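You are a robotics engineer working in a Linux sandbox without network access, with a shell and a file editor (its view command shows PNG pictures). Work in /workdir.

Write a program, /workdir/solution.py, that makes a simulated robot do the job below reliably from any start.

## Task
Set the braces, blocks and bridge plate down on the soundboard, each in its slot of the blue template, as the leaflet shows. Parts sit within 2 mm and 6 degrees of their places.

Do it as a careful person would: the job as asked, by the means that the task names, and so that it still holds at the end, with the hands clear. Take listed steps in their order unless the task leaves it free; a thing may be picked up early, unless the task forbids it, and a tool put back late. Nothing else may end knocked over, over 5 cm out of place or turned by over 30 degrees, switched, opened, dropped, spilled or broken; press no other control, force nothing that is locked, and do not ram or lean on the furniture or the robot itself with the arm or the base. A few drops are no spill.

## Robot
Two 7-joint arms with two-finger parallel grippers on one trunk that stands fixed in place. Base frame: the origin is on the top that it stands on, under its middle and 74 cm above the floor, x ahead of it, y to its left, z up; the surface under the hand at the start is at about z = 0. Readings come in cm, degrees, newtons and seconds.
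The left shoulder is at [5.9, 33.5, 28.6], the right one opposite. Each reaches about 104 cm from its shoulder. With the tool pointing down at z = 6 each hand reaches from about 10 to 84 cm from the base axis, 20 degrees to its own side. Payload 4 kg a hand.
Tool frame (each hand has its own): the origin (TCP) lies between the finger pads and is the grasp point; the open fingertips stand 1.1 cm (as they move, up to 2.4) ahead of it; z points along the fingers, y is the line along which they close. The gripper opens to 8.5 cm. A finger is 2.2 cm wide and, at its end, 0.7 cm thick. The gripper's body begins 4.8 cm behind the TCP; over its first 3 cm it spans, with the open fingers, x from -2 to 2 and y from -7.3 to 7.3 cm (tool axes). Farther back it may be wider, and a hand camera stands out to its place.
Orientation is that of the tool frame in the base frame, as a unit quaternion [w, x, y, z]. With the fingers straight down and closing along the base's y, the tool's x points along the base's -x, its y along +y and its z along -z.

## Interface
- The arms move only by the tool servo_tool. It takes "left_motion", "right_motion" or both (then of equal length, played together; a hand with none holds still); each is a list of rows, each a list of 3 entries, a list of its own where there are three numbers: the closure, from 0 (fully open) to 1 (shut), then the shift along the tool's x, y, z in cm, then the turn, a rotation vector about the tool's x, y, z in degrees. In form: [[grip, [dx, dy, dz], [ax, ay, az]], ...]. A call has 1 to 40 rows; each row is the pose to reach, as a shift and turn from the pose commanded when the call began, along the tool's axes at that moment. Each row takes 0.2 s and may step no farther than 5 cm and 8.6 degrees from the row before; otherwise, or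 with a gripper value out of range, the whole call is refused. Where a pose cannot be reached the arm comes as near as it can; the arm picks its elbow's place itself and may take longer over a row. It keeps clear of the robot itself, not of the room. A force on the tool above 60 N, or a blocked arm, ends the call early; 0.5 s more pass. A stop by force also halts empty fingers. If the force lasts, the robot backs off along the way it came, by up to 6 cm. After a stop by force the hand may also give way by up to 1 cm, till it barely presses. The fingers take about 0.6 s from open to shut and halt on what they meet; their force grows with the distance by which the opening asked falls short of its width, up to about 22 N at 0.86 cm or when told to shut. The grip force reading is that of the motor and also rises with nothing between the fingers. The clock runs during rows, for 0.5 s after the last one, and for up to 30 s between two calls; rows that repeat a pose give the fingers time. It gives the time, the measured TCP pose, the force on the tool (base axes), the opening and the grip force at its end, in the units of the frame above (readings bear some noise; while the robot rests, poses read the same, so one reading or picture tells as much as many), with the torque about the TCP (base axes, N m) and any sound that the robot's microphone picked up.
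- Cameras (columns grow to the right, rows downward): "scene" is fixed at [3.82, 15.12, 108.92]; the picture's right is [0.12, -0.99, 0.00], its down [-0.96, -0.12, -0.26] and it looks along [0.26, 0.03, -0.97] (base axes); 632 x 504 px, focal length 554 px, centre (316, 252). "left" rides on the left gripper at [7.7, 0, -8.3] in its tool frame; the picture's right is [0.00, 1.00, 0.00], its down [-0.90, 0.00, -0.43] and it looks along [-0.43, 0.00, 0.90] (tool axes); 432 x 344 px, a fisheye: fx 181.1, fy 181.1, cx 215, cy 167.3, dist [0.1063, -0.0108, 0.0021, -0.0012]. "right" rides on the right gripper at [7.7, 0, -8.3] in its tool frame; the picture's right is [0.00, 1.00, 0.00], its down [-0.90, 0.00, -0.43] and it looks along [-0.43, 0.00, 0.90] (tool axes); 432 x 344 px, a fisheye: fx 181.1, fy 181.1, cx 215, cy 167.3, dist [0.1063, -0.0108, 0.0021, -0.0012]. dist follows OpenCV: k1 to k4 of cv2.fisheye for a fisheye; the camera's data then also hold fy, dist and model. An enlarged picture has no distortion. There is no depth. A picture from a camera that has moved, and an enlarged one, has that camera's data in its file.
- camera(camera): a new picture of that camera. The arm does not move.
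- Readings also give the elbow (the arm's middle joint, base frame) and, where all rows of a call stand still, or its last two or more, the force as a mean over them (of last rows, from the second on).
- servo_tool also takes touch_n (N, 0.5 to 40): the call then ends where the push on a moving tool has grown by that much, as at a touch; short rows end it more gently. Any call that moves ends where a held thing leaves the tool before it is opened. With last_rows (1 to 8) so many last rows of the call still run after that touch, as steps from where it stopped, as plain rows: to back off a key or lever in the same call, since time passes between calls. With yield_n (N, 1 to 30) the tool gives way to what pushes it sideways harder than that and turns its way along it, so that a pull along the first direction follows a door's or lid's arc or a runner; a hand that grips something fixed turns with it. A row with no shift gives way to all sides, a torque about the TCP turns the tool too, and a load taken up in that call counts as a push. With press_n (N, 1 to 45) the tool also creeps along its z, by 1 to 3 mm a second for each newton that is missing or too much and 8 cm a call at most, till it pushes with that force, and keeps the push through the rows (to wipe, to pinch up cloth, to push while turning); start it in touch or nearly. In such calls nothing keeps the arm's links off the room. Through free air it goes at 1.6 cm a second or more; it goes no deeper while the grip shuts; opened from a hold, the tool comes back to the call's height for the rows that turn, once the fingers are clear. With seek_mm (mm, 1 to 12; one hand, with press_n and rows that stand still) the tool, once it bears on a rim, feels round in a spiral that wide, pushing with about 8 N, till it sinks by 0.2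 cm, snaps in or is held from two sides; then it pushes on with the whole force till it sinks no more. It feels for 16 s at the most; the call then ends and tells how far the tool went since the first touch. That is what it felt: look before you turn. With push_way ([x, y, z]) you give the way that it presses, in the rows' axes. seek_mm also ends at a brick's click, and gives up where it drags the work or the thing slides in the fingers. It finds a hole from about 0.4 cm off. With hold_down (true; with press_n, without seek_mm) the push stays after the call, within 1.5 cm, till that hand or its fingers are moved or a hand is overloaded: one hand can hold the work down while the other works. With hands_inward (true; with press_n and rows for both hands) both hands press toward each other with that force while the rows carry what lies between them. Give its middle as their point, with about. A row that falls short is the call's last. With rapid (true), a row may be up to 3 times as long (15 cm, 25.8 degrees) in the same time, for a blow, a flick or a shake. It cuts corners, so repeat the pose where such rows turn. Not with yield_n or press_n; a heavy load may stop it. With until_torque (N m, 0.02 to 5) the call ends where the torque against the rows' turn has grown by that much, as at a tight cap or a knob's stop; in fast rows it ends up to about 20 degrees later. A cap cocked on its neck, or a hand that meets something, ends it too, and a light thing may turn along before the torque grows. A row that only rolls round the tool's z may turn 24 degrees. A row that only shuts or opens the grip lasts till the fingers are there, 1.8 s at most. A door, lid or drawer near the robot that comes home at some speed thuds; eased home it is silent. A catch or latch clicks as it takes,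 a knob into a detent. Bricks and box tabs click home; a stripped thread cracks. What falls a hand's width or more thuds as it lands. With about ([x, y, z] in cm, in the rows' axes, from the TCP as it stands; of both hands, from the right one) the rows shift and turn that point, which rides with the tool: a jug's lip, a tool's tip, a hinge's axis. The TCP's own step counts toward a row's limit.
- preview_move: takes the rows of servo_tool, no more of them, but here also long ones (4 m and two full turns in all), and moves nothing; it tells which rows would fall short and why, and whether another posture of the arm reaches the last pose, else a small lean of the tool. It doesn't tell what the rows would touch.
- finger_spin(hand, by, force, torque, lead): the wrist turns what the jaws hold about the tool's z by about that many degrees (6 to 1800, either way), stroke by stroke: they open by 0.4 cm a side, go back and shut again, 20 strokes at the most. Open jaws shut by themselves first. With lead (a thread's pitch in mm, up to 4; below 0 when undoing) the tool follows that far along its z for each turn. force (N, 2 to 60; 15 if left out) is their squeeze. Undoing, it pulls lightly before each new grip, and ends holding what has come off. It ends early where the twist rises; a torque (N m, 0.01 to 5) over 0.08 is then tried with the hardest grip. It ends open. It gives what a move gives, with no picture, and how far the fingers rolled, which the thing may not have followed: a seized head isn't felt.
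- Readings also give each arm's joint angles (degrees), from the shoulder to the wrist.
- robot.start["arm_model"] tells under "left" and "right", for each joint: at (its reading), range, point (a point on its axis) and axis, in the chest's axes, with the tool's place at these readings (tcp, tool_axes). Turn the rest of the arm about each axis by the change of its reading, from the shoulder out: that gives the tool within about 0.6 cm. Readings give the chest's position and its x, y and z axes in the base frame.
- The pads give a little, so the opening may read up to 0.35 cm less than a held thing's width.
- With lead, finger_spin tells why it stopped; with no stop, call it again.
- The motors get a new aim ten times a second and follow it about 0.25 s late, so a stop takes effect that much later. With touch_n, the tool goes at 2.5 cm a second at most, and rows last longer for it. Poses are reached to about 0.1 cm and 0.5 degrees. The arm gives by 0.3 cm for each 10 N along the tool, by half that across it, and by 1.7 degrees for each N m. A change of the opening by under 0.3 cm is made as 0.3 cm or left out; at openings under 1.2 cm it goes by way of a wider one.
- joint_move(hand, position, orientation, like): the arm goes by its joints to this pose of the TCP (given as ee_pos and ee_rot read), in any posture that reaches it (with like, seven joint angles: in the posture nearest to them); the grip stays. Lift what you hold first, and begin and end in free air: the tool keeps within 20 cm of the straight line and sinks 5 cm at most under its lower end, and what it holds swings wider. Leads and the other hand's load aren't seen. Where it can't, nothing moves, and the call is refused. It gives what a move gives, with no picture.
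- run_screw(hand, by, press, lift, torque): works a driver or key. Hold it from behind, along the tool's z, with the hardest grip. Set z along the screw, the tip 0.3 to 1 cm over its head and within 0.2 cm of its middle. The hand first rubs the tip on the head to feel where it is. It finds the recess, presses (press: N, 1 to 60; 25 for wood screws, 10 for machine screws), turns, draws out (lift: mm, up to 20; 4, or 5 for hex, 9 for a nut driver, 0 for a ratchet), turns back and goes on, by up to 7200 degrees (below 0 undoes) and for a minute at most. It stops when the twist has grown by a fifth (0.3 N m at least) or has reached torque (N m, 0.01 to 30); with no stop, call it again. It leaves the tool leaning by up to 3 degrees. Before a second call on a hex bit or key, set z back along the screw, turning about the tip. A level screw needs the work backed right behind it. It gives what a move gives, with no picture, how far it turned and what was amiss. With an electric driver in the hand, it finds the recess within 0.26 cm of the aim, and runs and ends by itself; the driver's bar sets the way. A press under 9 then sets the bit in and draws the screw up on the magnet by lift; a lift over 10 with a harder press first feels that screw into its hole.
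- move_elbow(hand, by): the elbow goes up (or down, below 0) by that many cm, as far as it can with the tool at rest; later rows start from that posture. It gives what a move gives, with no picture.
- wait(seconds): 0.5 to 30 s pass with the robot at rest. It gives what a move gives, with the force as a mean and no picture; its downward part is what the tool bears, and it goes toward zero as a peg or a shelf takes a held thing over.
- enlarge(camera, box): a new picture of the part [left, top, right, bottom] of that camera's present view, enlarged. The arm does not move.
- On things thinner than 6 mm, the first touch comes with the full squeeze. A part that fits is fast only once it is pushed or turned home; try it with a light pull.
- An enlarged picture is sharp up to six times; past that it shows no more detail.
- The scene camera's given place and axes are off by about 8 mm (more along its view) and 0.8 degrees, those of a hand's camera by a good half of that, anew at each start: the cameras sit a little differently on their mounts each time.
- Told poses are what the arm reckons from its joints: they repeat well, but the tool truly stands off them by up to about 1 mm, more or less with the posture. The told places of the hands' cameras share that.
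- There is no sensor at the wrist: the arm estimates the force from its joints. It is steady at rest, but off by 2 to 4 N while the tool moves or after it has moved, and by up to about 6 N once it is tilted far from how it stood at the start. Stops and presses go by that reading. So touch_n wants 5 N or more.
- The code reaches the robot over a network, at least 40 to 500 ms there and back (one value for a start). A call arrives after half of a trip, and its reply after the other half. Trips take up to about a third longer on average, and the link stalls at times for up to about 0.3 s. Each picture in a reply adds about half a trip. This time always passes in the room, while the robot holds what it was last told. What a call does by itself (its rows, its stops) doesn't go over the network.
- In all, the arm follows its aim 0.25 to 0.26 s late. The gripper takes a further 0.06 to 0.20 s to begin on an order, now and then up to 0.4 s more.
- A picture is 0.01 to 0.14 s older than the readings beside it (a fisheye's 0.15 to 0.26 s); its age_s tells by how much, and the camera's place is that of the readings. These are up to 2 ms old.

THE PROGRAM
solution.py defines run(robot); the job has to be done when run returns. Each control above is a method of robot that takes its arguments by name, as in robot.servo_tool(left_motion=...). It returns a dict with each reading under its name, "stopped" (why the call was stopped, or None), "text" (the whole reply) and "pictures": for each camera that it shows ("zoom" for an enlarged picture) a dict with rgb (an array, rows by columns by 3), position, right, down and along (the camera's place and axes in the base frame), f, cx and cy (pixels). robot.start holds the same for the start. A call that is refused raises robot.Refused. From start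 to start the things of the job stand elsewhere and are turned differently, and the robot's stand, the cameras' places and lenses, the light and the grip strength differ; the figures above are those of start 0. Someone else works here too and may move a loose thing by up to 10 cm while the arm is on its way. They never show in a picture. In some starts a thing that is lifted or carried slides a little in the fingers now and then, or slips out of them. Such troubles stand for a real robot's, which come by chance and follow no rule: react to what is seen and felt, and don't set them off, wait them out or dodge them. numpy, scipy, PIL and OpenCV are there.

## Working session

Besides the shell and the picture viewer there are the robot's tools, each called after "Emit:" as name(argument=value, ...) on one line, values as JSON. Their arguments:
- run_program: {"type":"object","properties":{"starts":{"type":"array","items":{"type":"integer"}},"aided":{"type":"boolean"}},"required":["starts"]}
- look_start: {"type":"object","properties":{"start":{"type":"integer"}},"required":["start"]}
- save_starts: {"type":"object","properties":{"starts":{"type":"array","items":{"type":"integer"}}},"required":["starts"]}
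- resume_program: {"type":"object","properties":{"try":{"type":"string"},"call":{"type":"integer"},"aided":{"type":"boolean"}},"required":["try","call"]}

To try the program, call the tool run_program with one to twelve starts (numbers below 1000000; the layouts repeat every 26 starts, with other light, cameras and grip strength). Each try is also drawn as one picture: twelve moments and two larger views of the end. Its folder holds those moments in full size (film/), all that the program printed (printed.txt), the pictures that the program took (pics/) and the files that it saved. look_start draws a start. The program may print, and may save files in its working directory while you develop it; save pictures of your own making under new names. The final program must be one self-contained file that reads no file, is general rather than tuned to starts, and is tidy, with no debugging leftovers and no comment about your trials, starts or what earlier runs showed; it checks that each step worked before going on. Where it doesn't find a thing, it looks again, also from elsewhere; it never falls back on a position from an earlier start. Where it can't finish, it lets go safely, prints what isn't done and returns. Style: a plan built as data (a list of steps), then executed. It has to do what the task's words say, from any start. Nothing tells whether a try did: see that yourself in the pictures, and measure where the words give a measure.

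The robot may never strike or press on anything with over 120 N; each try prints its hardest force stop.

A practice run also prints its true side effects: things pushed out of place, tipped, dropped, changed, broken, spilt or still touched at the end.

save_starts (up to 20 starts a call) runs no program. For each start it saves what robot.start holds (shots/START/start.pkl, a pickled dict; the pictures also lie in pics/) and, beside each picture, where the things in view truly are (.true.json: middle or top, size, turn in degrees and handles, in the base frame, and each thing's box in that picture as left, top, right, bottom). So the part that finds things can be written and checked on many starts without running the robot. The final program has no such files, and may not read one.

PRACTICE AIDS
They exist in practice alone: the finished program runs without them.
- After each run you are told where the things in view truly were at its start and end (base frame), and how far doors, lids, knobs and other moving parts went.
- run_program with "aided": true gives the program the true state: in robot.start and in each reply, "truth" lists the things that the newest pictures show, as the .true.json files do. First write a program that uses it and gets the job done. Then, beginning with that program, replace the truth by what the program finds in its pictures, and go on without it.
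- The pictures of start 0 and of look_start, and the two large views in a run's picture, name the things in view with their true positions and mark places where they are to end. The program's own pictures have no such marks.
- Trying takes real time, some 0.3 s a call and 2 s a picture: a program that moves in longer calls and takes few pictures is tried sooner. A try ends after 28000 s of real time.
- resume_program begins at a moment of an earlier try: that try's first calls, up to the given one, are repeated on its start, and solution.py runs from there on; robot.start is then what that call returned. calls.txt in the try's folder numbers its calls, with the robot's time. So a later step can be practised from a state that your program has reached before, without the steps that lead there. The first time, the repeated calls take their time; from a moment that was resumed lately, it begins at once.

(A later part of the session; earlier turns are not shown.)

```bash
cd /workdir; cat src/40_vision.py src/45_parts.py
```

```text
# ---------------------------------------------------------------- pictures

TABLE_COLOUR = np.float32((1.27, 1, 0.75))


class Camera:
    """How a camera truly sits against its told pose, and its colour cast."""

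    def __init__(self, picture):
        self.offset = np.eye(4)
        rgb = cv2.blur(picture["rgb"], (5, 5)).reshape(-1, 3).astype(np.float32)
        red, green, blue = rgb.T
        wood = rgb[(red > 60) & (red < 245) & (red > 1.35 * blue) & (red > 1.15 * green)]
        cast = np.median(wood / wood[:, 1:2], axis=0) if len(wood) > 200 else TABLE_COLOUR
        self.gains = TABLE_COLOUR / cast


class View:
    """A hand's picture, with its colour cast taken out."""

    def __init__(self, picture, camera, tool):
        self.picture, self.camera, self.tool = picture, camera, tool
        self.told = from_axes(move(tool, LENS), [picture["right"], picture["down"], picture["along"]])
        self.rgb = cv2.GaussianBlur(picture["rgb"] * camera.gains, (0, 0), 0.6)
        self.hidden = None  # the mask of what the robot hides

    @property
    def eye(self):
        return self.told @ self.camera.offset

    def pixels(self, rays):
        """Where points in the camera's frame show."""
        lens = self.picture
        if lens.get("model") == "fisheye":
            side = np.linalg.norm(rays[..., :2], axis=-1, keepdims=True) + 1e-9
            angle = np.arctan2(side, rays[..., 2:])
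            offsets = rays[..., :2] / side * angle * np.polyval([*lens["dist"][::-1], 1], angle ** 2)
        else:
            offsets = rays[..., :2] / np.maximum(rays[..., 2:], 1e-3)
        return offsets * lens["f"] + (lens["cx"], lens["cy"])

    def project(self, points):
        return self.pixels(local(self.eye, points))

    def rays(self, pixels):
        """The directions in which an enlarged picture's pixels look."""
        offsets = (pixels - (self.picture["cx"], self.picture["cy"])) / self.picture["f"]
        return unit(np.dstack([*np.moveaxis(offsets, -1, 0), np.ones(offsets.shape[:-1])]) @ self.eye[:3, :3].T)

    def on_plane(self, pixels, z):
        rays = self.rays(pixels)[0]
        return self.eye[:3, 3] + rays * ((z - self.eye[2, 3]) / np.minimum(rays[:, 2:], -0.05))

    def outline(self, corners):
        """The outline of a convex solid, clockwise in the picture."""
        return cv2.convexHull(self.project(corners).astype(np.float32))[:, 0]

    def cover(self, solids):
        """The mask of convex solids, each given by its corners."""
        mask = np.zeros(self.rgb.shape[:2], np.uint8)
        for corners in solids:
            if local(self.eye, corners)[:, 2].max() > 1:
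                cv2.fillConvexPoly(mask, (self.outline(corners).clip(-1e5, 1e5) * 8).astype(np.int32), 1, shift=3)
        return mask

    def behind(self, spheres):
        """The mask of what spheres hide."""
        height, width = self.rgb.shape[:2]
        rays = self.rays(np.dstack(np.meshgrid(np.arange(1.5, width, 4), np.arange(1.5, height, 4))))
        centres, radii = spheres[:, :3] - self.eye[:3, 3], spheres[:, 3] + 0.15
        grazing = (centres ** 2).sum(axis=1) - radii ** 2
        hit = (rays @ centres[grazing > 1].T > np.sqrt(grazing[grazing > 1])).any(axis=-1)
        return cv2.resize(cv2.dilate(hit.astype(np.uint8), None), (width, height), interpolation=cv2.INTER_NEAREST)

    def spared(self, mask, points):
        """Which points show outside the mask."""
        pixels = self.project(points)
        columns, rows = np.moveaxis(pixels.round().clip(0, np.subtract(mask.shape[::-1], 1)).astype(int), -1, 0)
        return self.holds(pixels) & (mask[rows, columns] == 0)

    def sees_well(self, point):
        """Whether the camera is near enough to a point, and steeply enough over it, to measure a part there."""
        way = self.eye[:3, 3] - point
        return np.linalg.norm(way) < min(48, 1.6 * way[2])

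    def holds(self, pixels):
        return ((pixels > 1) & (pixels < np.subtract(self.rgb.shape[1::-1], 2))).all(axis=-1)

    def colours(self, pixels):
        """The colours at a 2D array of pixels; black outside the picture."""
        return cv2.remap(self.rgb, pixels.clip(-9, 9999).astype(np.float32), None, cv2.INTER_LINEAR)


def is_blue(rgb):
    return (rgb[..., 2] > 1.08 * rgb[..., 0] + 3) & (rgb[..., 1] > rgb[..., 0])


def is_wood(rgb):
    return rgb[..., 0] > 1.25 * rgb[..., 2] + 6


def blueness(rgb):
    """About zero on all woods."""
    return rgb[..., 2] - 0.62 * rgb[..., 0]


def paleness(rgb):
    """Zero on the table, also in shade or glare; above on spruce, below on the dark woods."""
    return rgb @ np.float32((-0.47, 1, -0.54)) / (rgb.mean(axis=-1) + 10)


def floor_grid(cell, z=0.0):
    """Points on a level plane over all of the table that can be reached; x by rows, y by columns."""
    x, y = np.meshgrid(np.arange(-25, 95, cell), np.arange(-75, 110, cell), indexing="ij")
    return np.dstack([x, y, np.full_like(x, z)])


@dataclass
class Edges:
    """Points of a model, and where across its edges a view shows them."""
    view: View
    points: np.ndarray
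    pixels: np.ndarray
    normals: np.ndarray  # in cm a pixel

    def errors(self, frame, eye):
        return ((self.view.pixels(local(eye, move(frame, self.points))) - self.pixels) * self.normals).sum(axis=1)


def trace(view, frame, points, ways, reach, tone, accept):
    """Looks for edges within `reach`: the tone steps up to the right of their ways.

    accept(inner, outer) judges the colours on both sides.
    """
    if not len(points):
        return Edges(view, points, points[:, :2], points[:, :2])
    spots = move(frame, points)
    pixels = view.project(spots)
    along = unit(view.project(move(frame, points + 0.01 * ways)) - pixels)
    across = along[:, ::-1] * (-1, 1)
    scale = view.picture["f"] / np.maximum(local(view.eye, spots)[:, 2], 1)
    steps = np.linspace(-1, 1, 33)
    spans = np.maximum(reach * scale, 3.5)
    lines = pixels[:, None] + (across * spans[:, None])[:, None] * steps[:, None]
    colours = np.mean([view.colours(lines + along[:, None] * side) for side in (-1, 0, 1)], axis=0)
    tones = tone(colours)
    rise = tones - (tones[:, :5].mean(axis=1) + tones[:, -5:].mean(axis=1))[:, None] / 2
    last = np.minimum(32 - np.argmax(rise[:, ::-1] < 0, axis=1), 31)
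    low, high = (rise[np.arange(len(rise)), last + by] for by in (0, 1))
    found = steps[last] - low / np.maximum(high - low, 1e-6) / 16
    good = (view.holds(lines).all(axis=1) & (abs(found) < 0.75)
            & accept(colours[:, :5].mean(axis=1), colours[:, -5:].mean(axis=1)))
    return Edges(view, points[good], (pixels + across * (found * spans)[:, None])[good],
                 (across / scale[:, None])[good])


def wood_on_blue(inner, outer):
    return is_blue(outer) & (blueness(inner) < 0.3 * blueness(outer))


def grown(mask, by):
    return cv2.dilate(mask, None, iterations=by)


# ---------------------------------------------------------------- seeing the template

def spot_template(views):
    """The template's rough pose, from the pattern of blue and wood; None where no view shows it."""
    cell, half = 0.4, 56
    grid = floor_grid(cell, TEMPLATE_TOP)
    pattern = np.zeros((2 * half + 1, 2 * half + 1), np.float32)
    cells = [(curve[:, 1::-1] / cell + half).round().astype(np.int32)
             for curve in [OUTLINE * 1.1, OUTLINE, SOUNDHOLE] + [step.rim for step in PLAN]]
    for index, polygon in enumerate(cells):
        cv2.fillPoly(pattern, [polygon], 1 if index == 1 else -2)
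    pattern /= abs(pattern).sum()
    best = 0.3, None
    for view in views:
        colours = view.colours(view.project(grid))
        seen = is_blue(colours).astype(np.float32) - is_wood(colours)
        for yaw in range(0, 360, 3):
            turned = cv2.warpAffine(pattern, cv2.getRotationMatrix2D((half, half), yaw, 1), pattern.shape)
            _, score, _, (column, row) = cv2.minMaxLoc(cv2.matchTemplate(seen, turned, cv2.TM_CCORR))
            if score > best[0]:
                best = score, flat(*grid[row + half, column + half], yaw)
    return best[1]


def trace_template(view, template, reach, hidden):
    points, ways = TEMPLATE_EDGES
    free = view.spared(hidden, move(template, points))
    return trace(view, template, points[free], ways[free], reach, blueness, wood_on_blue)


def calibrate(views, template, solids):
    """Fits the camera's offset and the template's pose to views from several sides.

    Returns that pose, or None where the views do not agree.
    """
    camera = views[0].camera
    spread = np.r_[[0.4] * 3, [0.5] * 3, 2, 2, 4, ([0.04] * 3 + [0.08] * 3) * len(views)]
    x = np.zeros(len(spread))

    def frames(x):
        return [pose(own[:3]) @ template @ flat(x[6], x[7], 0, x[8]) @ pose(turn=own[3:])
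                for own in x[9:].reshape(-1, 6)]

    def errors(x):
        return np.concatenate([edges.errors(frame, edges.view.told @ pose(x[:3], x[3:6]))
                               for edges, frame in zip(traced, frames(x))])

    for reach in (1.2, 0.8, 0.5, 0.3, 0.25):
        camera.offset = pose(x[:3], x[3:6])
        traced = [trace_template(view, frame, reach, grown(view.hidden | view.cover(solids), 4))
                  for view, frame in zip(views, frames(x))]
        x = robust_fit(errors, x, spread, reach / 10)
    camera.offset = pose(x[:3], x[3:6])
    agree = np.median(abs(errors(x))) < 0.03 and min(len(edges.points) for edges in traced) > 80
    return template @ flat(x[6], x[7], 0, x[8]) if agree else None


# ---------------------------------------------------------------- seeing the loose parts

GOOD_MATCH = 0.68
STANCES = [(shape, pose((0, 0, REST_SIZE[2] * (shape is PLATE))))
           for shape in dict.fromkeys(step.shape for step in PLAN) if shape is not SLIM_BRACE]


class Patch:
    """A patch of pale or of dark wood in a view."""

    def __init__(self, view, pale, mask, clear, hidden):
        self.view, self.pale, self.mask, self.clear = view, pale, mask, clear
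        self.pixels = np.argwhere(mask)[:, ::-1]
        rim = grown(1 - mask, 1) & mask
        self.whole = not (rim & grown(hidden, 2)).any()
        self.rim = np.argwhere(rim & ~grown(1 - clear, 2))[:, ::-1]

    def match(self, part):
        """The share that the patch and the part's outline have in common."""
        model = self.view.cover([part.corners]) & self.clear
        common = cv2.countNonZero(model & self.mask)
        return common / (cv2.countNonZero(model) + len(self.pixels) - common)

    def fitted(self, part):
        """The part, slid and turned on its support till its outline lies on the patch's."""
        def slid(x):
            middle = part.middle * (1, 1, 0)
            return flat(*(middle + (x[0], x[1], 0)), x[2]) @ shifted(part.frame, -middle)

        def errors(x):
            polygon = self.view.outline(move(slid(x), part.shape.corners))
            normals = unit(np.roll(polygon, -1, axis=0) - polygon)[:, ::-1] * (1, -1)
            return (rim @ normals.T - (polygon * normals).sum(axis=1)).max(axis=1)

        rim, x = self.rim[::len(self.rim) // 300 + 1], np.zeros(3)
        for scale in (4, 2, 1, 1):
            x = robust_fit(errors, x, (2, 2, 20), scale, rounds=2)
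        return replace(part, frame=slid(x))

    def guesses(self, shape, stance):
        """The two likeliest ways in which a shape in that stance could make the patch."""
        lying = Part(shape, stance)
        spots = self.view.on_plane(self.pixels[::3], lying.middle[2])[:, :2]
        axes = np.linalg.eigh(np.cov(spots.T))[1]
        runs = spots @ axes
        middle = axes @ (runs.min(axis=0) + runs.max(axis=0)) / 2
        length = np.ptp(lying.corners, axis=0).max()
        if not 0.6 * length < np.ptp(runs[:, 1]) < 1.2 * length + 2.5:
            return []
        turns = (0, 180) if length > 6 or shape.pale else range(0, 180, 15)
        parts = [Part(shape, flat(*middle, 0, heading(axes[:, 1]) + turn) @ shifted(stance, -lying.middle * (1, 1, 0)))
                 for turn in turns]
        return sorted(parts, key=self.match)[-2:]

    def recognised(self, stances):
        """The part that explains the patch best, of the shapes and stances given; or None."""
        parts = [self.fitted(guess) for shape, stance in stances if shape.pale == self.pale
                 for guess in self.guesses(shape, stance)]
        return max((part for part in parts if self.clear[self.view.cover([part.corners]) > 0].mean() > 0.6),
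                   key=self.match, default=None)


def patches(view, hidden, clear):
    """The patches within the mask `clear`; `hidden` is the mask of what stands in front."""
    tone = cv2.GaussianBlur(paleness(view.rgb), (0, 0), 0.5)
    table = is_wood(view.rgb) & (clear > 0) & (abs(tone) < 0.025)
    tone -= np.median(tone[table]) if table.sum() > 5000 else 0
    woody = view.rgb[..., 0] > 1.1 * view.rgb[..., 2] + 1
    found = []
    for pale, mask in ((True, tone > 0.027), (False, tone < -0.028)):
        mask = cv2.morphologyEx(cv2.medianBlur((mask & woody).astype(np.uint8), 3), cv2.MORPH_CLOSE, None)
        count, labels, stats, _ = cv2.connectedComponentsWithStats(mask & clear)
        found += [Patch(view, pale, (labels == label).astype(np.uint8), clear, hidden)
                  for label in range(1, count) if stats[label, cv2.CC_STAT_AREA] > 40]
    return [patch for patch in found if len(patch.rim) > 12]


def notch_evidence(view, part):
    """How much more of the table than of spruce shows where the part should have its notch."""
    _, width, height = part.shape.size
    near = np.sign(local(part.frame, view.eye[:3, 3])[1]) * width / 2
    y, z = (near, 0.3) if part.shape.notch_z < height / 2 else (-near, 1.25)
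    runs = np.linspace(-0.5, 0.5, 11)[:, None] + np.linspace(-0.2, 0.2, 5)
    tones = [paleness(view.colours(view.project(move(part.frame, np.dstack(
        [x + runs, np.full_like(runs, y), np.full_like(runs, z)])))).mean(axis=1)).min() for x in (NOTCH_X, -NOTCH_X)]
    return tones[1] - tones[0]


# ---------------------------------------------------------------- seeing a part over the template

def silhouette(view, frame, corners, spacing=0.12):
    """Points of a convex solid on its outline in the view, and the outline's directions there."""
    order = cv2.convexHull(view.project(move(frame, corners)).astype(np.float32), returnPoints=False)[:, 0]
    return along_sides(corners[order[::-1]], spacing, 0.1)


def fit_template(view, template, solids):
    """The template's pose as this view shows it; or None."""
    x, hidden = np.zeros(4), grown(view.hidden | view.cover(solids), 5)
    for reach in (0.4, 0.25):
        edges = trace_template(view, template @ flat(*x), reach, hidden)
        if len(edges.points) < 40:
            return None
        x = robust_fit(lambda x: edges.errors(template @ flat(*x), view.eye), x, (0.3, 0.3, 0.05, 0.4), 0.03)
    return template @ flat(*x)


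def fit_held(view, frame, shape):
    """The pose of a part that the fingers hold by its sides, as it shows against the blue; or None."""
    def slipped(x):
        return frame @ pose(x[:3], (0, x[3], x[4]))

    x = np.zeros(5)
    for reach in (0.6, 0.35, 0.2):
        edges = trace(view, slipped(x), *silhouette(view, slipped(x), shape.corners), reach, blueness, wood_on_blue)
        if len(edges.points) < 4:
            return None
        x = robust_fit(lambda x: edges.errors(slipped(x), view.eye), x, (0.5, 0.05, 0.02, 0.5, 0.5), reach / 7)
    return slipped(x) if np.median(abs(edges.errors(slipped(x), view.eye))) < 0.04 else None


def shows_seated(view, template, step, others):
    """Whether a view from the side shows the part's upper outline where it belongs; None if it cannot tell."""
    seat, corners = template @ step.seat, step.shape.corners
    points, ways = silhouette(view, seat, np.vstack([local(step.seat, step.rim), corners[4:]]))
    eye, spots = local(template, view.eye[:3, 3]), move(step.seat, points)
    behind = eye + (spots - eye) * (eye[2] / (eye[2] - spots[:, 2:]))
    beyond = behind + 0.45 * unit((behind - eye) * (1, 1, 0))
    chosen = ((points[:, 2] > SLOT_DEPTH + 0.05) & on_blue(behind) & on_blue(beyond)
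              & view.spared(grown(view.hidden | view.cover(others), 6), move(seat, points)))
    edges = trace(view, seat, points[chosen], ways[chosen], 0.25, blueness, wood_on_blue)
    fitting = edges.points[abs(edges.errors(seat, view.eye)) < 0.11]
    halves = [((side * points[chosen, 0] > 0).sum(), (side * fitting[:, 0] > 0).sum()) for side in (1, -1)]
    if min(expected for expected, _ in halves) < 4:
        return None
    return all(count > 0.5 * expected for expected, count in halves)
```

```bash
cd /workdir; cat src/50_room.py src/60_hand.py src/70_grasp.py
```

```text
# ---------------------------------------------------------------- what stands in the way

LEAFLET_LEAN = 0.45  # cm backward for each cm of height
TRAVEL_FLOOR = 5.5   # over the tallest part
HOVER_FLOOR = TRAVEL_FLOOR + 1.5
TABLE_GRID = floor_grid(1.0)
JOINT_SWEEP = np.array((1, 1, 0.8, 0.8, 0.5, 0.5, 0.2))  # how much each joint moves the arm about


class Walls:
    """The walls and the leaflet, taken to stand where the wood of the table is seen to end."""

    def __init__(self, views, template):
        grid = floor_grid(0.5)
        seen = np.any([is_wood(view.colours(view.project(grid))) for view in views], axis=0)
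        _, labels = cv2.connectedComponents(cv2.morphologyEx(seen.astype(np.uint8), cv2.MORPH_OPEN, None))
        by_board = np.linalg.norm(grid - template[:3, 3], axis=2) < 18
        table = labels == np.argmax(np.bincount(labels[by_board], minlength=2)[1:]) + 1
        askew = wrap(heading(template[:2, 0]), 90)
        self.sides = [self.side(grid[table], flat(0, 0, 0, askew + way)) for way in (0, 90, -90)]
        ends = np.where(table, grid[..., 0], -99).max(axis=0)
        ends = cv2.morphologyEx(ends[None], cv2.MORPH_CLOSE, np.ones((1, 5)))[0]
        inside = (ends > template[0, 3] + 10) & (grid[0, :, 1] < self.sides[1][1] - 6)
        self.leaflet = np.c_[ends, grid[0, :, 1]][inside][::2]

    @staticmethod
    def side(points, frame):
        """The line along the frame's x that the wood reaches over 12 cm at least: normal and offset."""
        ahead, aside, _ = local(frame, points).T
        strips = np.round(aside)
        return frame[:3, 0], sorted(ahead[strips == strip].max() for strip in np.unique(strips))[-12]

    def gaps(self, spheres):
        x, y, z, radius = spheres.T
        gaps = np.min([offset - spheres[:, :3] @ normal for normal, offset in self.sides], axis=0) - radius
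        near = x + radius + 3 > self.leaflet[:, 0].min() + LEAFLET_LEAN * z
        ahead = self.leaflet[:, 0] + (LEAFLET_LEAN * z - x)[near, None]
        apart = np.hypot(np.maximum(ahead, 0) / np.hypot(1, LEAFLET_LEAN), self.leaflet[:, 1] - y[near, None])
        gaps[near] = np.minimum(gaps[near], apart.min(axis=1) - radius[near])
        return gaps


def gaps_to_box(spheres, foot, size):
    """How far each sphere is from a box, given by the middle of its underside."""
    beyond = abs(local(foot, spheres[:, :3]) - (0, 0, size[2] / 2)) - np.divide(size, 2)
    return np.linalg.norm(np.maximum(beyond, 0), axis=1) + np.minimum(beyond.max(axis=1), 0) - spheres[:, 3]


def gaps_to_spheres(spheres, others):
    return (cdist(spheres[:, :3], others[:, :3]) - others[:, 3]).min(axis=1) - spheres[:, 3]


class Room:
    """All that is known to stand about. Its gaps are what is left over a safety margin."""

    def __init__(self, hands, template, walls):
        self.hands, self.template, self.walls = hands, template, walls
        self.fixed = np.vstack([CAMERA_POST] + [hand.chain.column for hand in hands])
        self.loose, self.seated, self.rest = [], {}, None
        self.bare = np.zeros(TABLE_GRID.shape[:2], bool)

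    @property
    def parts(self):
        return self.loose + list(self.seated.values())

    def other(self, hand):
        return self.hands[hand is self.hands[0]]

    def gap_to_furniture(self, spheres):
        return min(self.walls.gaps(spheres).min() - 0.8, gaps_to_spheres(spheres, self.fixed).min() - 0.5)

    def gap_to_boxes(self, spheres, skip=None):
        boxes = [(part.frame, part.shape.size) for part in self.parts if part is not skip]
        boxes += [(self.template @ foot, size) for foot, size in BOARD]
        boxes += [(self.rest, REST_SIZE)] * (self.rest is not None)
        return min(gaps_to_box(spheres, *box).min() for box in boxes)

    def gap_to_things(self, spheres, skip=None):
        """To the parts, the board and the table."""
        low = spheres[spheres[:, 2] - spheres[:, 3] < 9]
        return min(self.gap_to_boxes(low, skip), (low[:, 2] - low[:, 3]).min()) - 0.08 if len(low) else 3.0

    def without(self, part):
        room = copy.copy(self)
        room.loose = [other for other in self.loose if other is not part]
        return room

    def bare_spots(self):
        return TABLE_GRID[::3, ::3][self.bare[::3, ::3]]

    def is_bare(self, spheres):
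        """Whether the table has been seen bare all round under the spheres."""
        rows, columns = (spheres[:, :2] - TABLE_GRID[0, 0, :2]).round().astype(int).T
        inner = cv2.erode(self.bare.astype(np.uint8), None, iterations=2, borderValue=0)
        return inner[rows.clip(0, len(inner) - 1), columns.clip(0, inner.shape[1] - 1)].all()

    def gap_in_travel(self, hand, postures, other_at=None):
        spheres, other = hand.chain.body(postures, hand.riding).reshape(-1, 4), self.other(hand)
        other = other.chain.body(other.angles if other_at is None else other_at, HAND_ROUGHLY)[0]
        return min(self.gap_to_furniture(spheres), (spheres[:, 2] - spheres[:, 3]).min() - TRAVEL_FLOOR,
                   gaps_to_spheres(spheres, other).min() - 2)

    def route(self, hand, start, goal):
        """The postures by which the arm gets from `start` to `goal` in straight joint moves; or None.

        Where the straight move is not free, two random trees grow toward each other.
        """
        needed = min(1.0, self.gap_in_travel(hand, [start, goal])) - 0.25

        def free(a, b):
            postures = np.linspace(a, b, int(abs(a - b).max() / 2.5) + 2)[::-1]
            return all(self.gap_in_travel(hand, postures[first::4]) > needed for first in (0, 2, 1, 3)
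                       if first < len(postures))

        def grow(ways, aim):
            """Adds steps toward `aim` to a tree. Returns the way there, if it gets there."""
            way = ways[np.argmin(np.linalg.norm(([way[-1] for way in ways] - aim) * JOINT_SWEEP, axis=1))]
            for stop in np.linspace(way[-1], aim, int(np.linalg.norm((way[-1] - aim) * JOINT_SWEEP) / 12) + 2)[1:]:
                if not free(way[-1], stop):
                    return None
                way = way + [stop]
                ways.append(way)
            return way

        if free(start, goal):
            return [goal]
        trees, chance = ([[start]], [[goal]]), np.random.default_rng(0)
        for attempt in range(1500):
            own, other = trees[attempt % 2], trees[1 - attempt % 2]
            near = chance.choice([own[chance.integers(len(own))][-1], start + chance.random() * (goal - start)])
            count = len(own)
            grow(own, np.clip(near + chance.normal(0, min(10 + attempt / 5, 35), 7), *hand.chain.handy_range))
            joined = grow(other, own[-1][-1]) if len(own) > count else None
            if joined:
                way = (own[-1] + joined[-2::-1])[::-1 if attempt % 2 else 1]
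                stops, index = [], 0
                while index < len(way) - 1:
                    index = next(ahead for ahead in range(len(way) - 1, index, -1)
                                 if ahead == index + 1 or free(way[index], way[ahead]))
                    stops.append(way[index])
                return stops
        return None


# ---------------------------------------------------------------- driving a hand

class Trouble(Exception):
    """Something did not go as it should; the step may be tried again."""


class Hand:
    """An arm with its gripper and camera, and the latest readings of it."""

    def __init__(self, robot, name):
        start = robot.start
        self.robot, self.name = robot, name
        self.chain = Chain(start["arm_model"][name], from_axes(start["chest position"], start["chest axes"]))
        self.camera = Camera(start["pictures"][name])
        self.asked = FULL_OPENING
        self.load, self.held, self.span = None, None, 0  # the part in the hand, its pose there and its width
        self.read(start)
        self.aim = self.tool
        self.overview = View(start["pictures"][name], self.camera, self.tool)

    def read(self, reply):
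        axes = Rotation.from_quat(np.roll(reply[f"{self.name}_ee_rot"], -1)).as_matrix().T
        self.tool = from_axes(reply[f"{self.name}_ee_pos"], axes)
        self.angles = np.array(reply[f"{self.name}_joint angles"], float)
        self.opening = reply[f"{self.name}_gripper_width"]
        self.force = np.array(reply[f"{self.name}_force"], float)
        self.stopped = reply["stopped"]
        if self.stopped:
            self.aim = self.tool
        if self.load is not None and self.opening < self.span - 0.35:
            dropped, self.load = self.load, None
            raise Trouble(f"the {dropped.shape.name} slipped out of the fingers")

    @property
    def riding(self):
        """Spheres of the gripper and its load, in the tool frame."""
        spheres = hand_shape(round(self.opening, 1))
        return spheres if self.load is None else np.vstack([spheres, placed(self.held, part_shape(self.load.shape))])

    def play(self, poses, **options):
        """Goes through the poses, a row each. Returns whether the call ran to its end."""
        steps = [inv(self.aim) @ goal for goal in poses]
        rows = [[1 - self.asked / FULL_OPENING, step[:3, 3].tolist(), turn_of(step).tolist()] for step in steps]
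        reply = self.robot.servo_tool(**{f"{self.name}_motion": rows}, **options)
        self.aim = poses[-1]
        self.read(reply)
        return not self.stopped

    def slide(self, goal, stride=1.5, **options):
        """Goes straight to `goal`, by `stride` cm a row at most."""
        distance, angle = gap_between(self.aim, goal)
        count = min(40, int(max(distance / stride, angle / 4)) + 1)
        return self.play([between(self.aim, goal, (row + 1) / count) for row in range(count)], **options)

    def set_opening(self, opening):
        self.asked = min(opening, FULL_OPENING)
        self.play([self.aim])

    def grip(self, width):
        """Closes gently on something that wide. Returns whether the fingers found it."""
        for opening in (width + 0.3, width - 0.2, 0):
            self.set_opening(opening)
        self.span = self.opening
        return -0.35 < self.opening - width < 0.3

    def release(self, opening):
        self.load = None
        self.set_opening(opening)

    def swing(self, angles, goal):
        """Goes by the joints to the pose `goal` in the posture `angles`, in legs short enough to be straight."""
        count = int(abs(angles - self.angles)[:6].max() / 50) + 1
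        for share, like in enumerate(np.linspace(self.angles, angles, count + 1)[1:], 1):
            aim = goal if share == count else self.chain.forward(like)[0]
            try:
                reply = self.robot.joint_move(
                    hand=self.name, position=aim[:3, 3].tolist(), like=like.tolist(),
                    orientation=np.roll(Rotation.from_matrix(aim[:3, :3]).as_quat(), 1).tolist())
            except self.robot.Refused as refusal:
                raise Trouble(f"the {self.name} arm refused a move: {refusal}")
            self.aim = aim
            self.read(reply)
            if self.stopped:
                raise Trouble(f"the {self.name} arm was stopped: {self.stopped}")

    def over(self, goal):
        """Goes level till the tool stands over `goal`."""
        self.slide(raised(goal, self.aim[2, 3] - goal[2, 3]))

    def settle(self, goal):
        """Goes to `goal` and makes up for what the arm then falls short."""
        self.slide(goal)
        for _ in range(3):
            distance, angle = gap_between(self.tool, goal)
            if distance < 0.025 and angle < 0.1:
                break
            self.play([self.aim @ inv(self.tool) @ goal])
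            self.aim = goal

    def rise(self):
        """Goes straight up to the height of travel."""
        spheres = placed(self.tool, self.riding)
        lacking = HOVER_FLOOR - (spheres[:, 2] - spheres[:, 3]).min()
        if lacking > 1:
            self.slide(raised(self.aim, lacking))

    def pixels(self, tool, points):
        """Where points show in the whole picture, with the tool at that pose."""
        return self.overview.project(move(self.overview.tool, local(tool, points)))

    def look(self, points):
        """Comes to rest and takes an enlarged picture of the points, as far as the camera sees them."""
        self.read(self.robot.wait(seconds=0.5))
        pixels, size = self.pixels(self.tool, points), self.overview.rgb.shape[1::-1]
        low, high = np.clip([pixels.min(axis=0), pixels.max(axis=0)], (95, 0), (size[0] - 95, 235))
        side = max(*(high - low), 72)
        corner = np.clip((low + high - side) / 2, 0, np.subtract(size, side))
        reply = self.robot.enlarge(camera=self.name, box=np.r_[corner, corner + side].astype(int).tolist())
        return View(reply["pictures"]["zoom"], self.camera, self.tool)


# ---------------------------------------------------------------- choosing a grasp

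SWIVELS = (0, 30, -30, 60, -60, 90, -90)


def tool_turn(yaw, pitch=0, roll=0):
    """Fingers down, the camera on the side facing away from `yaw`; with pitch above 0 it is on top."""
    return flat(0, 0, 0, yaw) @ POINTING_DOWN @ pose(turn=(0, pitch, 0)) @ pose(turn=(roll, 0, 0))


@dataclass(eq=False)
class Grasp:
    tool: np.ndarray     # in the part's frame, as the fingers close
    width: float
    cost: float
    holding: np.ndarray  # the same once it is lifted: slanting pads tip the part till it lies flat on them
    exact: bool          # by the sides and without tipping it: good enough to go straight to the slot


def finger_pose(turn, width, height, shift):
    """The tool's pose that has the fingertips at that height, closing along y at x = shift."""
    tip = tip_reach(width)
    tips = move(turn, [(x * PAD_WIDTH / 2, y * width / 2, tip) for x in (-1, 1) for y in (-1, 1)])
    bearing = move(turn, (np.clip(2 * turn[2, 0], -0.7, 0.7) * -1, 0, tip))
    return shifted(turn, (shift - bearing[0], -bearing[1], height - tips[:, 2].min()))


@functools.cache
def grasps_of(shape):
    """The ways to take a standing part, the plainest first."""
    length, width, _ = shape.size
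    farthest = np.abs(shape.corners[-4:, 0]).min() - (0.4 if shape.pale else 1.2)
    shifts = [0] + [way * shift for shift in ((0.5,) if length < 5 else (1.5, 3, 5, 7.5)) if shift <= farthest
                    for way in (1, -1)]
    ways = [(0, width, shape.tip_height, shift, abs(shift) / 2) for shift in shifts]
    if length < FULL_OPENING - 2:
        ways += [(90, length, 0.15 if shape.pale else shape.tip_height, shift, 3 + abs(shift)) for shift in (0, 0.65, -0.65)]
    grasps = []
    for (across, span, height, shift, cost), yaw, pitch, roll in itertools.product(
            ways, (0, 180), (0, 12, -12, 22, -22, 32, 42, 52, 62), (0, 12, -12, 22, -22, 30, -30)):
        if across and roll:
            continue
        tool, holding = (flat(0, 0, 0, across) @ finger_pose(tool_turn(yaw, pitch, slant), span, low, shift)
                         for slant, low in ((roll, height - span / 2 * np.sin(np.radians(abs(roll)))), (0, height)))
        cost += abs(pitch) / (10 if pitch > 0 else 6) + abs(roll) / 3
        grasps.append(Grasp(tool, span, cost, holding, not (across or roll)))
    return sorted(grasps, key=lambda grasp: grasp.cost)


@dataclass
class Reach:
    """How a hand gets down to a part at `frame`: from `hover`, in the posture `angles`, with that opening."""
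    frame: np.ndarray
    tool: np.ndarray
    hover: np.ndarray
    angles: np.ndarray
    opening: float


def plan_reach(room, hand, part, frame, grasp):
    """How the hand can take or leave the part at `frame` with that grasp; or None."""
    tool = frame @ grasp.tool
    for play in (1.4, 1.0, 0.7):
        fingers = hand_shape(round(grasp.width + play, 1))
        if room.gap_to_things(placed(tool, fingers), skip=part) > (0 if play < 1 else 0.03):
            break
    else:
        return None
    riding = np.vstack([fingers, placed(inv(grasp.tool), part_shape(part.shape))])
    spheres = placed(tool, riding)
    hover = raised(tool, HOVER_FLOOR - (spheres[:, 2] - spheres[:, 3]).min())
    if room.gap_to_furniture(placed(tool, fingers)) < 0:
        return None
    for swivel in SWIVELS:
        low = hand.chain.posture(tool, swivel)
        high = None if low is None else hand.chain.follow(hover, low)
        if high is not None and hand.chain.slack(high) > 2:
            body = hand.chain.body([low, (low + high) / 2, high], fingers).reshape(-1, 4)
            if room.gap_to_furniture(body) > 0:
                return Reach(frame, tool, hover, high, grasp.width + play)
    return None


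def release_frame(shape, seat):
    """Where the part is let go: in its seat, or as deep as the fingertips let it."""
    return raised(seat, max(0, SLOT_DEPTH + 0.1 - shape.tip_height))


@dataclass
class Transfer:
    """A part's way from where it stands to another place."""
    part: Part
    hand: Hand
    grasp: Grasp
    pick: Reach
    put: Reach


def offers(hands, grasps):
    """Pairs of hand and grasp in tiers of equal merit, the best first."""
    pairs = sorted(((grasp.cost + 2.5 * rank, hand, grasp) for rank, hand in enumerate(hands) for grasp in grasps),
                   key=lambda pair: pair[0])
    return [[pair[1:] for pair in tier] for _, tier in itertools.groupby(pairs, key=lambda pair: pair[0])]


def plan_setting(room, hands, part, seat):
    """Yields the transfers that take the part straight to its seat, the best first."""
    seats = [seat, seat @ HALF_TURN] if part.shape.reversible else [seat]
    for tier in offers(hands, [grasp for grasp in grasps_of(part.shape) if grasp.exact]):
        transfers = []
        for hand, grasp in tier:
            pick = plan_reach(room, hand, part, part.frame, grasp)
            puts = [plan_reach(room, hand, part, release_frame(part.shape, goal), grasp) for goal in seats if pick]
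            transfers += [Transfer(part, hand, grasp, pick, put) for put in puts if put]
        yield from sorted(transfers, key=lambda way: abs(way.pick.angles - way.put.angles).max()
                          + abs(way.pick.angles - way.hand.angles).max() / 2)


def free_places(room, part):
    """Poses on bare table at which the part would stand well clear of all else, the nearest first."""
    spots, end = room.bare_spots(), (part.shape.size[0] / 2, 0, 0)
    footprint = beads(end, np.negative(end), 2.4 + part.shape.size[1] / 2, 1.5)
    for spot in spots[np.argsort(np.linalg.norm(spots - part.middle, axis=1))]:
        for yaw in range(0, 360, 45):
            spheres = placed(flat(*spot, yaw), footprint)
            if room.gap_to_boxes(spheres, skip=part) > 0 and room.gap_to_furniture(spheres) > 6 and room.is_bare(spheres):
                yield flat(*spot, yaw)


def plan_staging(room, hands, part, seat=None):
    """Yields the transfers that take the part to a free place, from which it can go to `seat`."""
    places = None
    for hand, grasp in itertools.chain(*offers(hands, grasps_of(part.shape))):
        pick = plan_reach(room, hand, part, part.frame, grasp)
        if pick is None:
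            continue
        places = list(itertools.islice(free_places(room, part), 400)) if places is None else places
        for frame in places:
            put = plan_reach(room, hand, part, frame, replace(grasp, tool=grasp.holding))
            if put and (seat is None or any(plan_setting(room.without(part), hands, replace(part, frame=frame), seat))):
                yield Transfer(part, hand, grasp, pick, put)
                break
```

```bash
cd /workdir; cat src/80_worker.py src/90_job.py
```

```text
# ---------------------------------------------------------------- moving about and looking

def around(points, radius):
    """The corners of a level square round each point."""
    return (np.reshape(points, (-1, 1, 3)) + rectangle(2 * radius, 2 * radius, 0)).reshape(-1, 3)


def side_offsets(part, sides):
    """Where a camera may stand, from the part, to see it from those sides."""
    return [part.frame[:3, :3] @ (x, side * y, z) for x, y, z in ((0, 17, 19), (9, 17, 20), (-9, 17, 20), (0, 15, 26))
            for side in sides]


class Worker:
    """Moves the arms through the room and keeps what is known of it up to date."""

    def __init__(self, robot):
        self.hands = [Hand(robot, name) for name in ("left", "right")]
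        overviews = [hand.overview for hand in self.hands]
        template = spot_template(overviews)
        self.room = Room(self.hands, template, Walls(overviews, template))
        self.able = []

    def travel(self, hand, angles, goal=None):
        """Takes the arm to a posture, with the other one out of the way. Returns whether there was a free way."""
        if angles is not PARKING:
            self.park(self.room.other(hand))
        stops = self.room.route(hand, hand.angles, angles)
        for stop in stops or []:
            hand.swing(stop, goal if stop is angles and goal is not None else hand.chain.forward(stop)[0])
        return stops is not None

    def park(self, hand):
        if abs(hand.angles - PARKING).max() > 15 and not self.travel(hand, PARKING):
            raise Trouble(f"the {hand.name} arm has no free way to its rest")

    def look(self, hand, points):
        view = hand.look(points)
        other = self.room.other(hand)
        view.hidden = view.behind(np.vstack([
            self.room.fixed, hand.chain.body(hand.angles, hand_shape(round(hand.opening, 1)))[0],
            other.chain.body(other.angles, HAND_ROUGHLY)[0]]))
        return view

    def viewpoints(self, hand, target, eyes, yaws=range(0, 360, 30)):
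        """Yields postures that put the camera at one of the eyes, with the target in plain sight."""
        for pitch, swivel, eye in itertools.product((0, 20, -20, 40), SWIVELS[:3], eyes):
            if gaps_to_spheres(beads(eye, target + 2 * unit(eye - target), 0, 1), self.room.fixed).min() < 0:
                continue
            goals = [pose(eye) @ tool_turn(yaw, pitch) @ pose(-LENS) for yaw in yaws]
            askew = [np.linalg.norm((hand.pixels(goal, target) - (215, 110)) / (110, 65)) for goal in goals]
            postures = [hand.chain.posture(goal, swivel) for goal, off in zip(goals, askew) if off < 1]
            postures = [angles for angles in postures
                        if angles is not None and self.room.gap_in_travel(hand, angles, PARKING) > 0.5]
            if postures:
                yield min(postures, key=lambda angles: abs(angles - hand.angles).max())

    def look_from(self, hands, points, offsets, yaws=range(0, 360, 30)):
        """A view of the points from the first of the offsets that a camera can get to; or None."""
        target = np.mean(points, axis=0)
        for hand in hands:
            for angles in itertools.islice(self.viewpoints(hand, target, target + np.array(offsets), yaws), 3):
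                if self.travel(hand, angles):
                    return self.look(hand, points)
        return None

    def look_at(self, points, offsets):
        return self.look_from(self.hands_for(np.mean(points, axis=0)), points, offsets) if offsets else None

    def hands_for(self, point):
        """The hands with a calibrated camera, the handier for that place first."""
        return sorted(self.able, key=lambda hand: np.linalg.norm(point - hand.chain.shoulder)
                      + 25 * (abs(hand.angles - PARKING).max() < 15))

    def calibrate(self, hand):
        """Finds how the hand's camera sits, from views of the template that are turned against each other."""
        room, views = self.room, []
        inward = heading(hand.chain.shoulder - room.template[:3, 3])
        offsets = [(0, 0, 26)] + [move(flat(0, 0, 0, inward + way), (9, 0, 25)) for way in (180, 0, 90, -90)]
        for turn, x, y in ((-135, -6, 0), (-45, 5, 3), (45, -6, 0), (135, 5, -3)):
            views.append(self.look_from([hand], around(move(room.template, (x, y, 0)), 20), offsets,
                                        [inward + turn + by for by in (0, 20, -20)]))
        views = [view for view in views if view]
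        template = calibrate(views, room.template, [part.corners for part in room.parts]) if len(views) > 1 else None
        if template is not None:
            self.able.append(hand)
            room.template, room.walls = template, Walls([each.overview for each in self.hands], template)
            for view in views:
                self.note(view)

    def note(self, view):
        """Brings the list of loose parts up to date with a view. Returns the parts that it confirms."""
        room = self.room
        hidden = cv2.copyMakeBorder(view.hidden[1:-1, 1:-1], 1, 1, 1, 1, cv2.BORDER_CONSTANT, value=1)
        ignored = grown(view.cover([move(room.template @ foot, cuboid(*size)) for foot, size in BOARD]
                                   + [part.corners for part in room.seated.values()]), 2)
        clear = 1 - (hidden | ignored)
        found, seen = patches(view, hidden, clear), []
        colours = view.colours(view.project(TABLE_GRID))
        room.bare |= is_wood(colours) & (abs(paleness(colours)) < 0.02) & view.spared(1 - clear, TABLE_GRID)
        for patch in found:
            spot = view.on_plane(patch.pixels.mean(axis=0)[None], 1)[0]
            if not view.sees_well(spot) or room.walls.gaps(np.r_[spot, 0][None])[0] < -1:
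                continue
            known = [part for part in room.loose if part.shape.pale == patch.pale and patch.match(part) > 0.1]
            part = max(map(patch.fitted, known), key=patch.match, default=None)
            if patch.whole and (part is None or patch.match(part) < 0.8):
                other = patch.recognised(STANCES)
                if other and (part is None or patch.match(other) > patch.match(part) + 0.1):
                    part = other
            if part and patch.match(part) > GOOD_MATCH:
                room.loose = [old for old in room.loose if old not in known] + [part]
                seen.append(part)
        for part in [part for part in room.loose if part not in seen and view.sees_well(part.middle)]:
            model = view.cover([part.corners])
            shown = sum(cv2.countNonZero(model & patch.mask) for patch in found if patch.pale == part.shape.pale)
            expected = cv2.countNonZero(model & clear)
            if expected > 0.5 * cv2.contourArea(view.outline(part.corners)) and shown < 0.25 * expected:
                room.loose.remove(part)
        return seen

    def missing(self):
        """The lengths of the parts that are still to be set and have not been seen."""
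        return (Counter(step.shape.size[0] for step in PLAN if step not in self.room.seated)
                - Counter(part.shape.size[0] for part in self.room.loose))

    def search(self, found, near=None):
        """Looks over the table till found() holds: from above, then once more from the sides."""
        room = self.room
        for offsets in ([(0, 0, 34), (0, -10, 33), (10, 0, 33), (0, 10, 33), (-10, 0, 33)],
                        [(12, -12, 30), (12, 12, 30), (-12, -12, 30), (-12, 12, 30), (0, 0, 26)]):
            spots = [move(room.template, (x, y, -TEMPLATE_TOP)) for x in range(-45, 46, 18) for y in range(-27, 28, 18)]
            spots = [spot for spot in spots if room.walls.gaps(np.r_[spot, 0][None])[0] > 0]
            while spots and not found():
                middles = [part.middle for part in room.loose] or [room.template[:3, 3]]
                spots.sort(key=lambda spot: np.linalg.norm(spot - (np.mean(middles, axis=0) if near is None else near)))
                view = self.look_at(around(spots.pop(0), 24), offsets)
                if view:
                    self.note(view)

    def find_again(self, view, part):
        """The part as a new view shows it, about where it was."""
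        for seen in self.note(view):
            distance, angle = gap_between(seen.frame, part.frame)
            if seen.shape is part.shape and distance < 1.5 and angle < 20:
                return seen
        raise Trouble(f"the {part.shape.name} is not where it was")

    def find_notch(self, part):
        """Looks at a cross brace from the side to learn which of the two it is and which way it faces."""
        marks = move(part.frame, [(-NOTCH_X, 0, 0.9), (NOTCH_X, 0, 0.9)])
        offsets = [offset for offset in side_offsets(part, (1, -1)) if self.room.gap_to_boxes(
            np.vstack([beads(mark, part.middle + offset, 0.3, 0.3) for mark in marks]), skip=part) > 0]
        while True:
            view = self.look_at(around(part.corners[:4], 2), offsets)
            if view is None:
                break
            part = self.find_again(view, part)
            options = [Part(shape, part.frame @ turn, True)
                       for shape in (WIDE_BRACE, SLIM_BRACE) for turn in (pose(), HALF_TURN)]
            options.sort(key=lambda option: notch_evidence(view, option))
            best, second = (notch_evidence(view, option) for option in options[:-3:-1])
            if best > max(0.025, 1.5 * second):
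                self.room.loose[self.room.loose.index(part)] = options[-1]
                return
            offsets = [offset for offset in offsets if np.linalg.norm(part.middle + offset - view.eye[:3, 3]) > 4]
        raise Trouble("the notch of a cross brace does not show")


# ---------------------------------------------------------------- the job

VIEW_HEIGHT = 1.6  # of a held part over the template while both are measured: clear of the seated braces


class Job(Worker):
    def take(self, transfer):
        """Measures the part twice more on the way down, grips it and lifts it."""
        part, hand, grasp = transfer.part, transfer.hand, transfer.grasp
        for height in (2.5, 0):
            part = self.find_again(self.look(hand, around(part.corners[:4], 4)), part)
            reach = plan_reach(self.room, hand, part, part.frame, grasp)
            if reach is None:
                raise Trouble(f"there is no room for the fingers at the {part.shape.name}")
            if abs(reach.opening - hand.asked) > 0.1:
                hand.set_opening(reach.opening)
            hand.over(reach.tool)
            if not hand.slide(raised(reach.tool, height), touch_n=7):
                raise Trouble(f"the fingers met something at the {part.shape.name}")
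        hand.settle(reach.tool)
        if not hand.grip(grasp.width):
            hand.release(reach.opening)
            raise Trouble(f"the fingers missed the {part.shape.name}")
        self.room.loose.remove(part)
        miss = (inv(part.frame @ grasp.tool) @ hand.tool)[:3, 3]
        hand.load, hand.held = part, inv(grasp.holding @ pose(miss * (1, 0, 1)))
        hand.rise()

    def carry(self, hand, reach):
        if not self.travel(hand, reach.angles, reach.hover):
            raise Trouble(f"there is no free way for the {hand.load.shape.name}")

    def set_down(self, hand, reach):
        """Stands the held part on the table."""
        self.carry(hand, reach)
        goal, part = reach.frame @ inv(hand.held), hand.load
        hand.slide(raised(goal, 1.5))
        hand.slide(raised(goal, -0.6), stride=0.25, touch_n=5)
        hand.release(reach.opening)
        self.room.loose.append(replace(part, frame=reach.frame))
        hand.rise()

    def showing_places(self, hand, seat):
        """Poses beside the seat at which the held part's end would show against the blue, the best first."""
        shape, lens = hand.load.shape, local(hand.held, LENS)
        end = shape.corners[np.sign(lens[0]) * shape.corners[:, 0] > 0]
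        end = np.vstack([end + (np.sign(lens[0]) * out, 0, 0) for out in (0, 0.3, 0.6)])

        def flaws(frame):
            eye, spots = move(frame, lens), move(frame, end)
            behind = eye + (spots - eye) * (eye[2] / (eye[2] - spots[:, 2:]))
            return 10 * (1 - on_blue(behind).mean()) + np.linalg.norm(frame[:2, 3] - seat[:2, 3]) / 2

        frames = [raised(seat, VIEW_HEIGHT - seat[2, 3]) @ pose((x, side * (y + shape.size[1]), 0))
                  for x in (0, 1.5, -1.5) for y in (0.6, 1.2, 2) for side in (1, -1)]
        for frame in sorted(frames, key=flaws):
            tool = self.room.template @ frame @ inv(hand.held)
            angles = hand.chain.follow(tool, hand.angles)
            if angles is not None and hand.chain.slack(angles) > 1:
                spheres = hand.chain.body(angles, hand.riding)[0]
                if self.room.gap_to_furniture(spheres) > -0.3 and self.room.gap_to_things(spheres) > 0:
                    yield tool

    def line_up(self, hand, seat):
        """Measures the held part and the template in one view. Returns the tool's pose that seats the part."""
        room, shape = self.room, hand.load.shape
        for tool in itertools.islice(self.showing_places(hand, seat), 3):
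            hand.over(tool)
            hand.slide(tool)
            view = self.look(hand, around(move(tool @ hand.held, shape.corners[:4]), 4))
            held = Part(shape, hand.tool @ hand.held)
            template = fit_template(view, room.template, [part.corners for part in room.parts + [held]])
            frame = None if template is None else fit_held(view, raised(held.frame, template[2, 3] - TEMPLATE_TOP), shape)
            if frame is not None:
                hand.held = inv(hand.tool) @ raised(frame, TEMPLATE_TOP - template[2, 3])
                return template @ seat @ inv(frame) @ hand.tool
        raise Trouble(f"the {shape.name} does not show in the hand")

    def insert(self, hand, goal):
        """Lowers the held part and feels for the slot. Returns whether it sank in."""
        hand.over(goal)
        hand.settle(raised(goal, 1.8 if hand.load.shape is SLIM_BRACE else 0.8))
        hand.slide(raised(goal, -0.3), stride=0.25, touch_n=5)
        for _ in range(3):
            if hand.tool[2, 3] - goal[2, 3] < 0.15:
                break
            hand.play([hand.aim], press_n=6, seek_mm=3, push_way=(-hand.tool[2, :3]).tolist())
            hand.aim = hand.tool
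        return hand.tool[2, 3] - goal[2, 3] < 0.15

    def seat(self, hand, step, reach):
        """Sets the held part into its slot and lets go."""
        self.carry(hand, reach)
        seat = inv(self.room.template) @ reach.frame
        for _ in range(3):
            goal = self.line_up(hand, seat)
            if self.insert(hand, goal):
                hand.release(reach.opening)
                self.room.seated[step] = Part(step.shape, self.room.template @ step.seat)
                hand.rise()
                return
            hand.slide(raised(goal, VIEW_HEIGHT + SLOT_DEPTH))
        raise Trouble(f"the {step.shape.name} does not go into its slot")

    def sits(self, step):
        """Looks at a part from the side, at a flat one from both. Returns whether it sits in its slot."""
        room, part = self.room, self.room.seated[step]
        for sides in [(1,), (-1,)] if step.shape is PLATE else [(1,), (-1,), (1, -1)]:
            view = self.look_at(around(part.corners[:4], 5), side_offsets(part, sides))
            template = view and fit_template(view, room.template, [each.corners for each in room.parts])
            if template is not None:
                verdict = shows_seated(view, template, step, [each.corners for each in room.parts if each is not part])
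                if verdict is False or (verdict and step.shape is not PLATE):
                    return verdict
        return True

    def rub_in(self, hand, reach):
        """Presses a fingertip on the plate and circles, so that it slides into its slot."""
        hand.set_opening(0)
        if self.travel(hand, reach.angles, reach.hover):
            hand.slide(raised(reach.tool, 1.5))
            hand.slide(raised(reach.tool, -0.5), stride=0.25, touch_n=5)
            circles = [shifted(hand.aim, move(flat(0, 0, 0, angle), (0.3 * np.sin(np.radians(angle / 6)), 0, 0)))
                       for angle in range(30, 1081, 30)]
            hand.play(circles, press_n=6, push_way=(-hand.tool[2, :3]).tolist())
            hand.rise()

    def transfers(self, step):
        """Yields ways to get on with a step: a part goes to its seat, or to a better place, or a neighbour does."""
        room, seat = self.room, self.room.template @ step.seat
        parts = sorted((part for part in room.loose if part.shape is step.shape),
                       key=lambda part: np.linalg.norm(part.middle - seat[:3, 3]))
        for plan in (plan_setting, plan_staging):
            for part in parts:
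                for transfer in plan(room, self.hands_for(part.middle), part, seat):
                    yield transfer, plan is plan_setting

    def advance(self, step, tried):
        """Makes one transfer toward a step."""
        room, length = self.room, step.shape.size[0]
        self.search(lambda: length not in self.missing())
        while step.shape.notch_z and not any(part.shape is step.shape and part.facing_known for part in room.loose):
            unknown = [part for part in room.loose if part.shape.notch_z and not part.facing_known]
            if not unknown:
                raise Trouble(f"the {step.shape.name} is not to be seen")
            self.find_notch(unknown[0])
        for transfer, to_seat in itertools.islice(self.transfers(step), 8):
            hand = transfer.hand
            if tried[hand, transfer.grasp] > 1:
                continue
            hand.set_opening(transfer.pick.opening)
            if self.travel(hand, transfer.pick.angles, transfer.pick.hover):
                tried[hand, transfer.grasp] += 1
                self.take(transfer)
                if not to_seat:
                    return self.set_down(hand, transfer.put)
                self.seat(hand, step, transfer.put)
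                for _ in range(3):
                    if self.sits(step):
                        return
                    if step.shape is PLATE:
                        self.rub_in(hand, transfer.put)
                del room.seated[step]
                raise Trouble(f"the {step.shape.name} does not sit in its slot")
        raise Trouble(f"there is no way to take the {step.shape.name}")

    def recover(self):
        """Gets both hands up, and empty."""
        for hand in self.hands:
            hand.rise()
            if hand.load is not None:
                grasp = Grasp(inv(hand.held), hand.span, 0, inv(hand.held), False)
                reaches = (plan_reach(self.room, hand, hand.load, frame, grasp) for frame in free_places(self.room, hand.load))
                self.set_down(hand, next(reach for reach in reaches if reach))

    def do(self, step):
        tried = Counter()
        for _ in range(6):
            try:
                self.recover()
                self.advance(step, tried)
            except Trouble as trouble:
                print(f"Trying again: {trouble}.")
            if step in self.room.seated:
                return

    def prepare(self):
        for hand in self.hands[::-1]:
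            self.calibrate(hand)
        self.search(lambda: not self.missing())
        self.room.rest = next((raised(part.frame, -REST_SIZE[2]) for part in self.room.loose if part.shape is PLATE), None)


def run(robot):
    job = Job(robot)
    job.prepare()
    for step in PLAN:
        job.do(step)
    job.recover()
```

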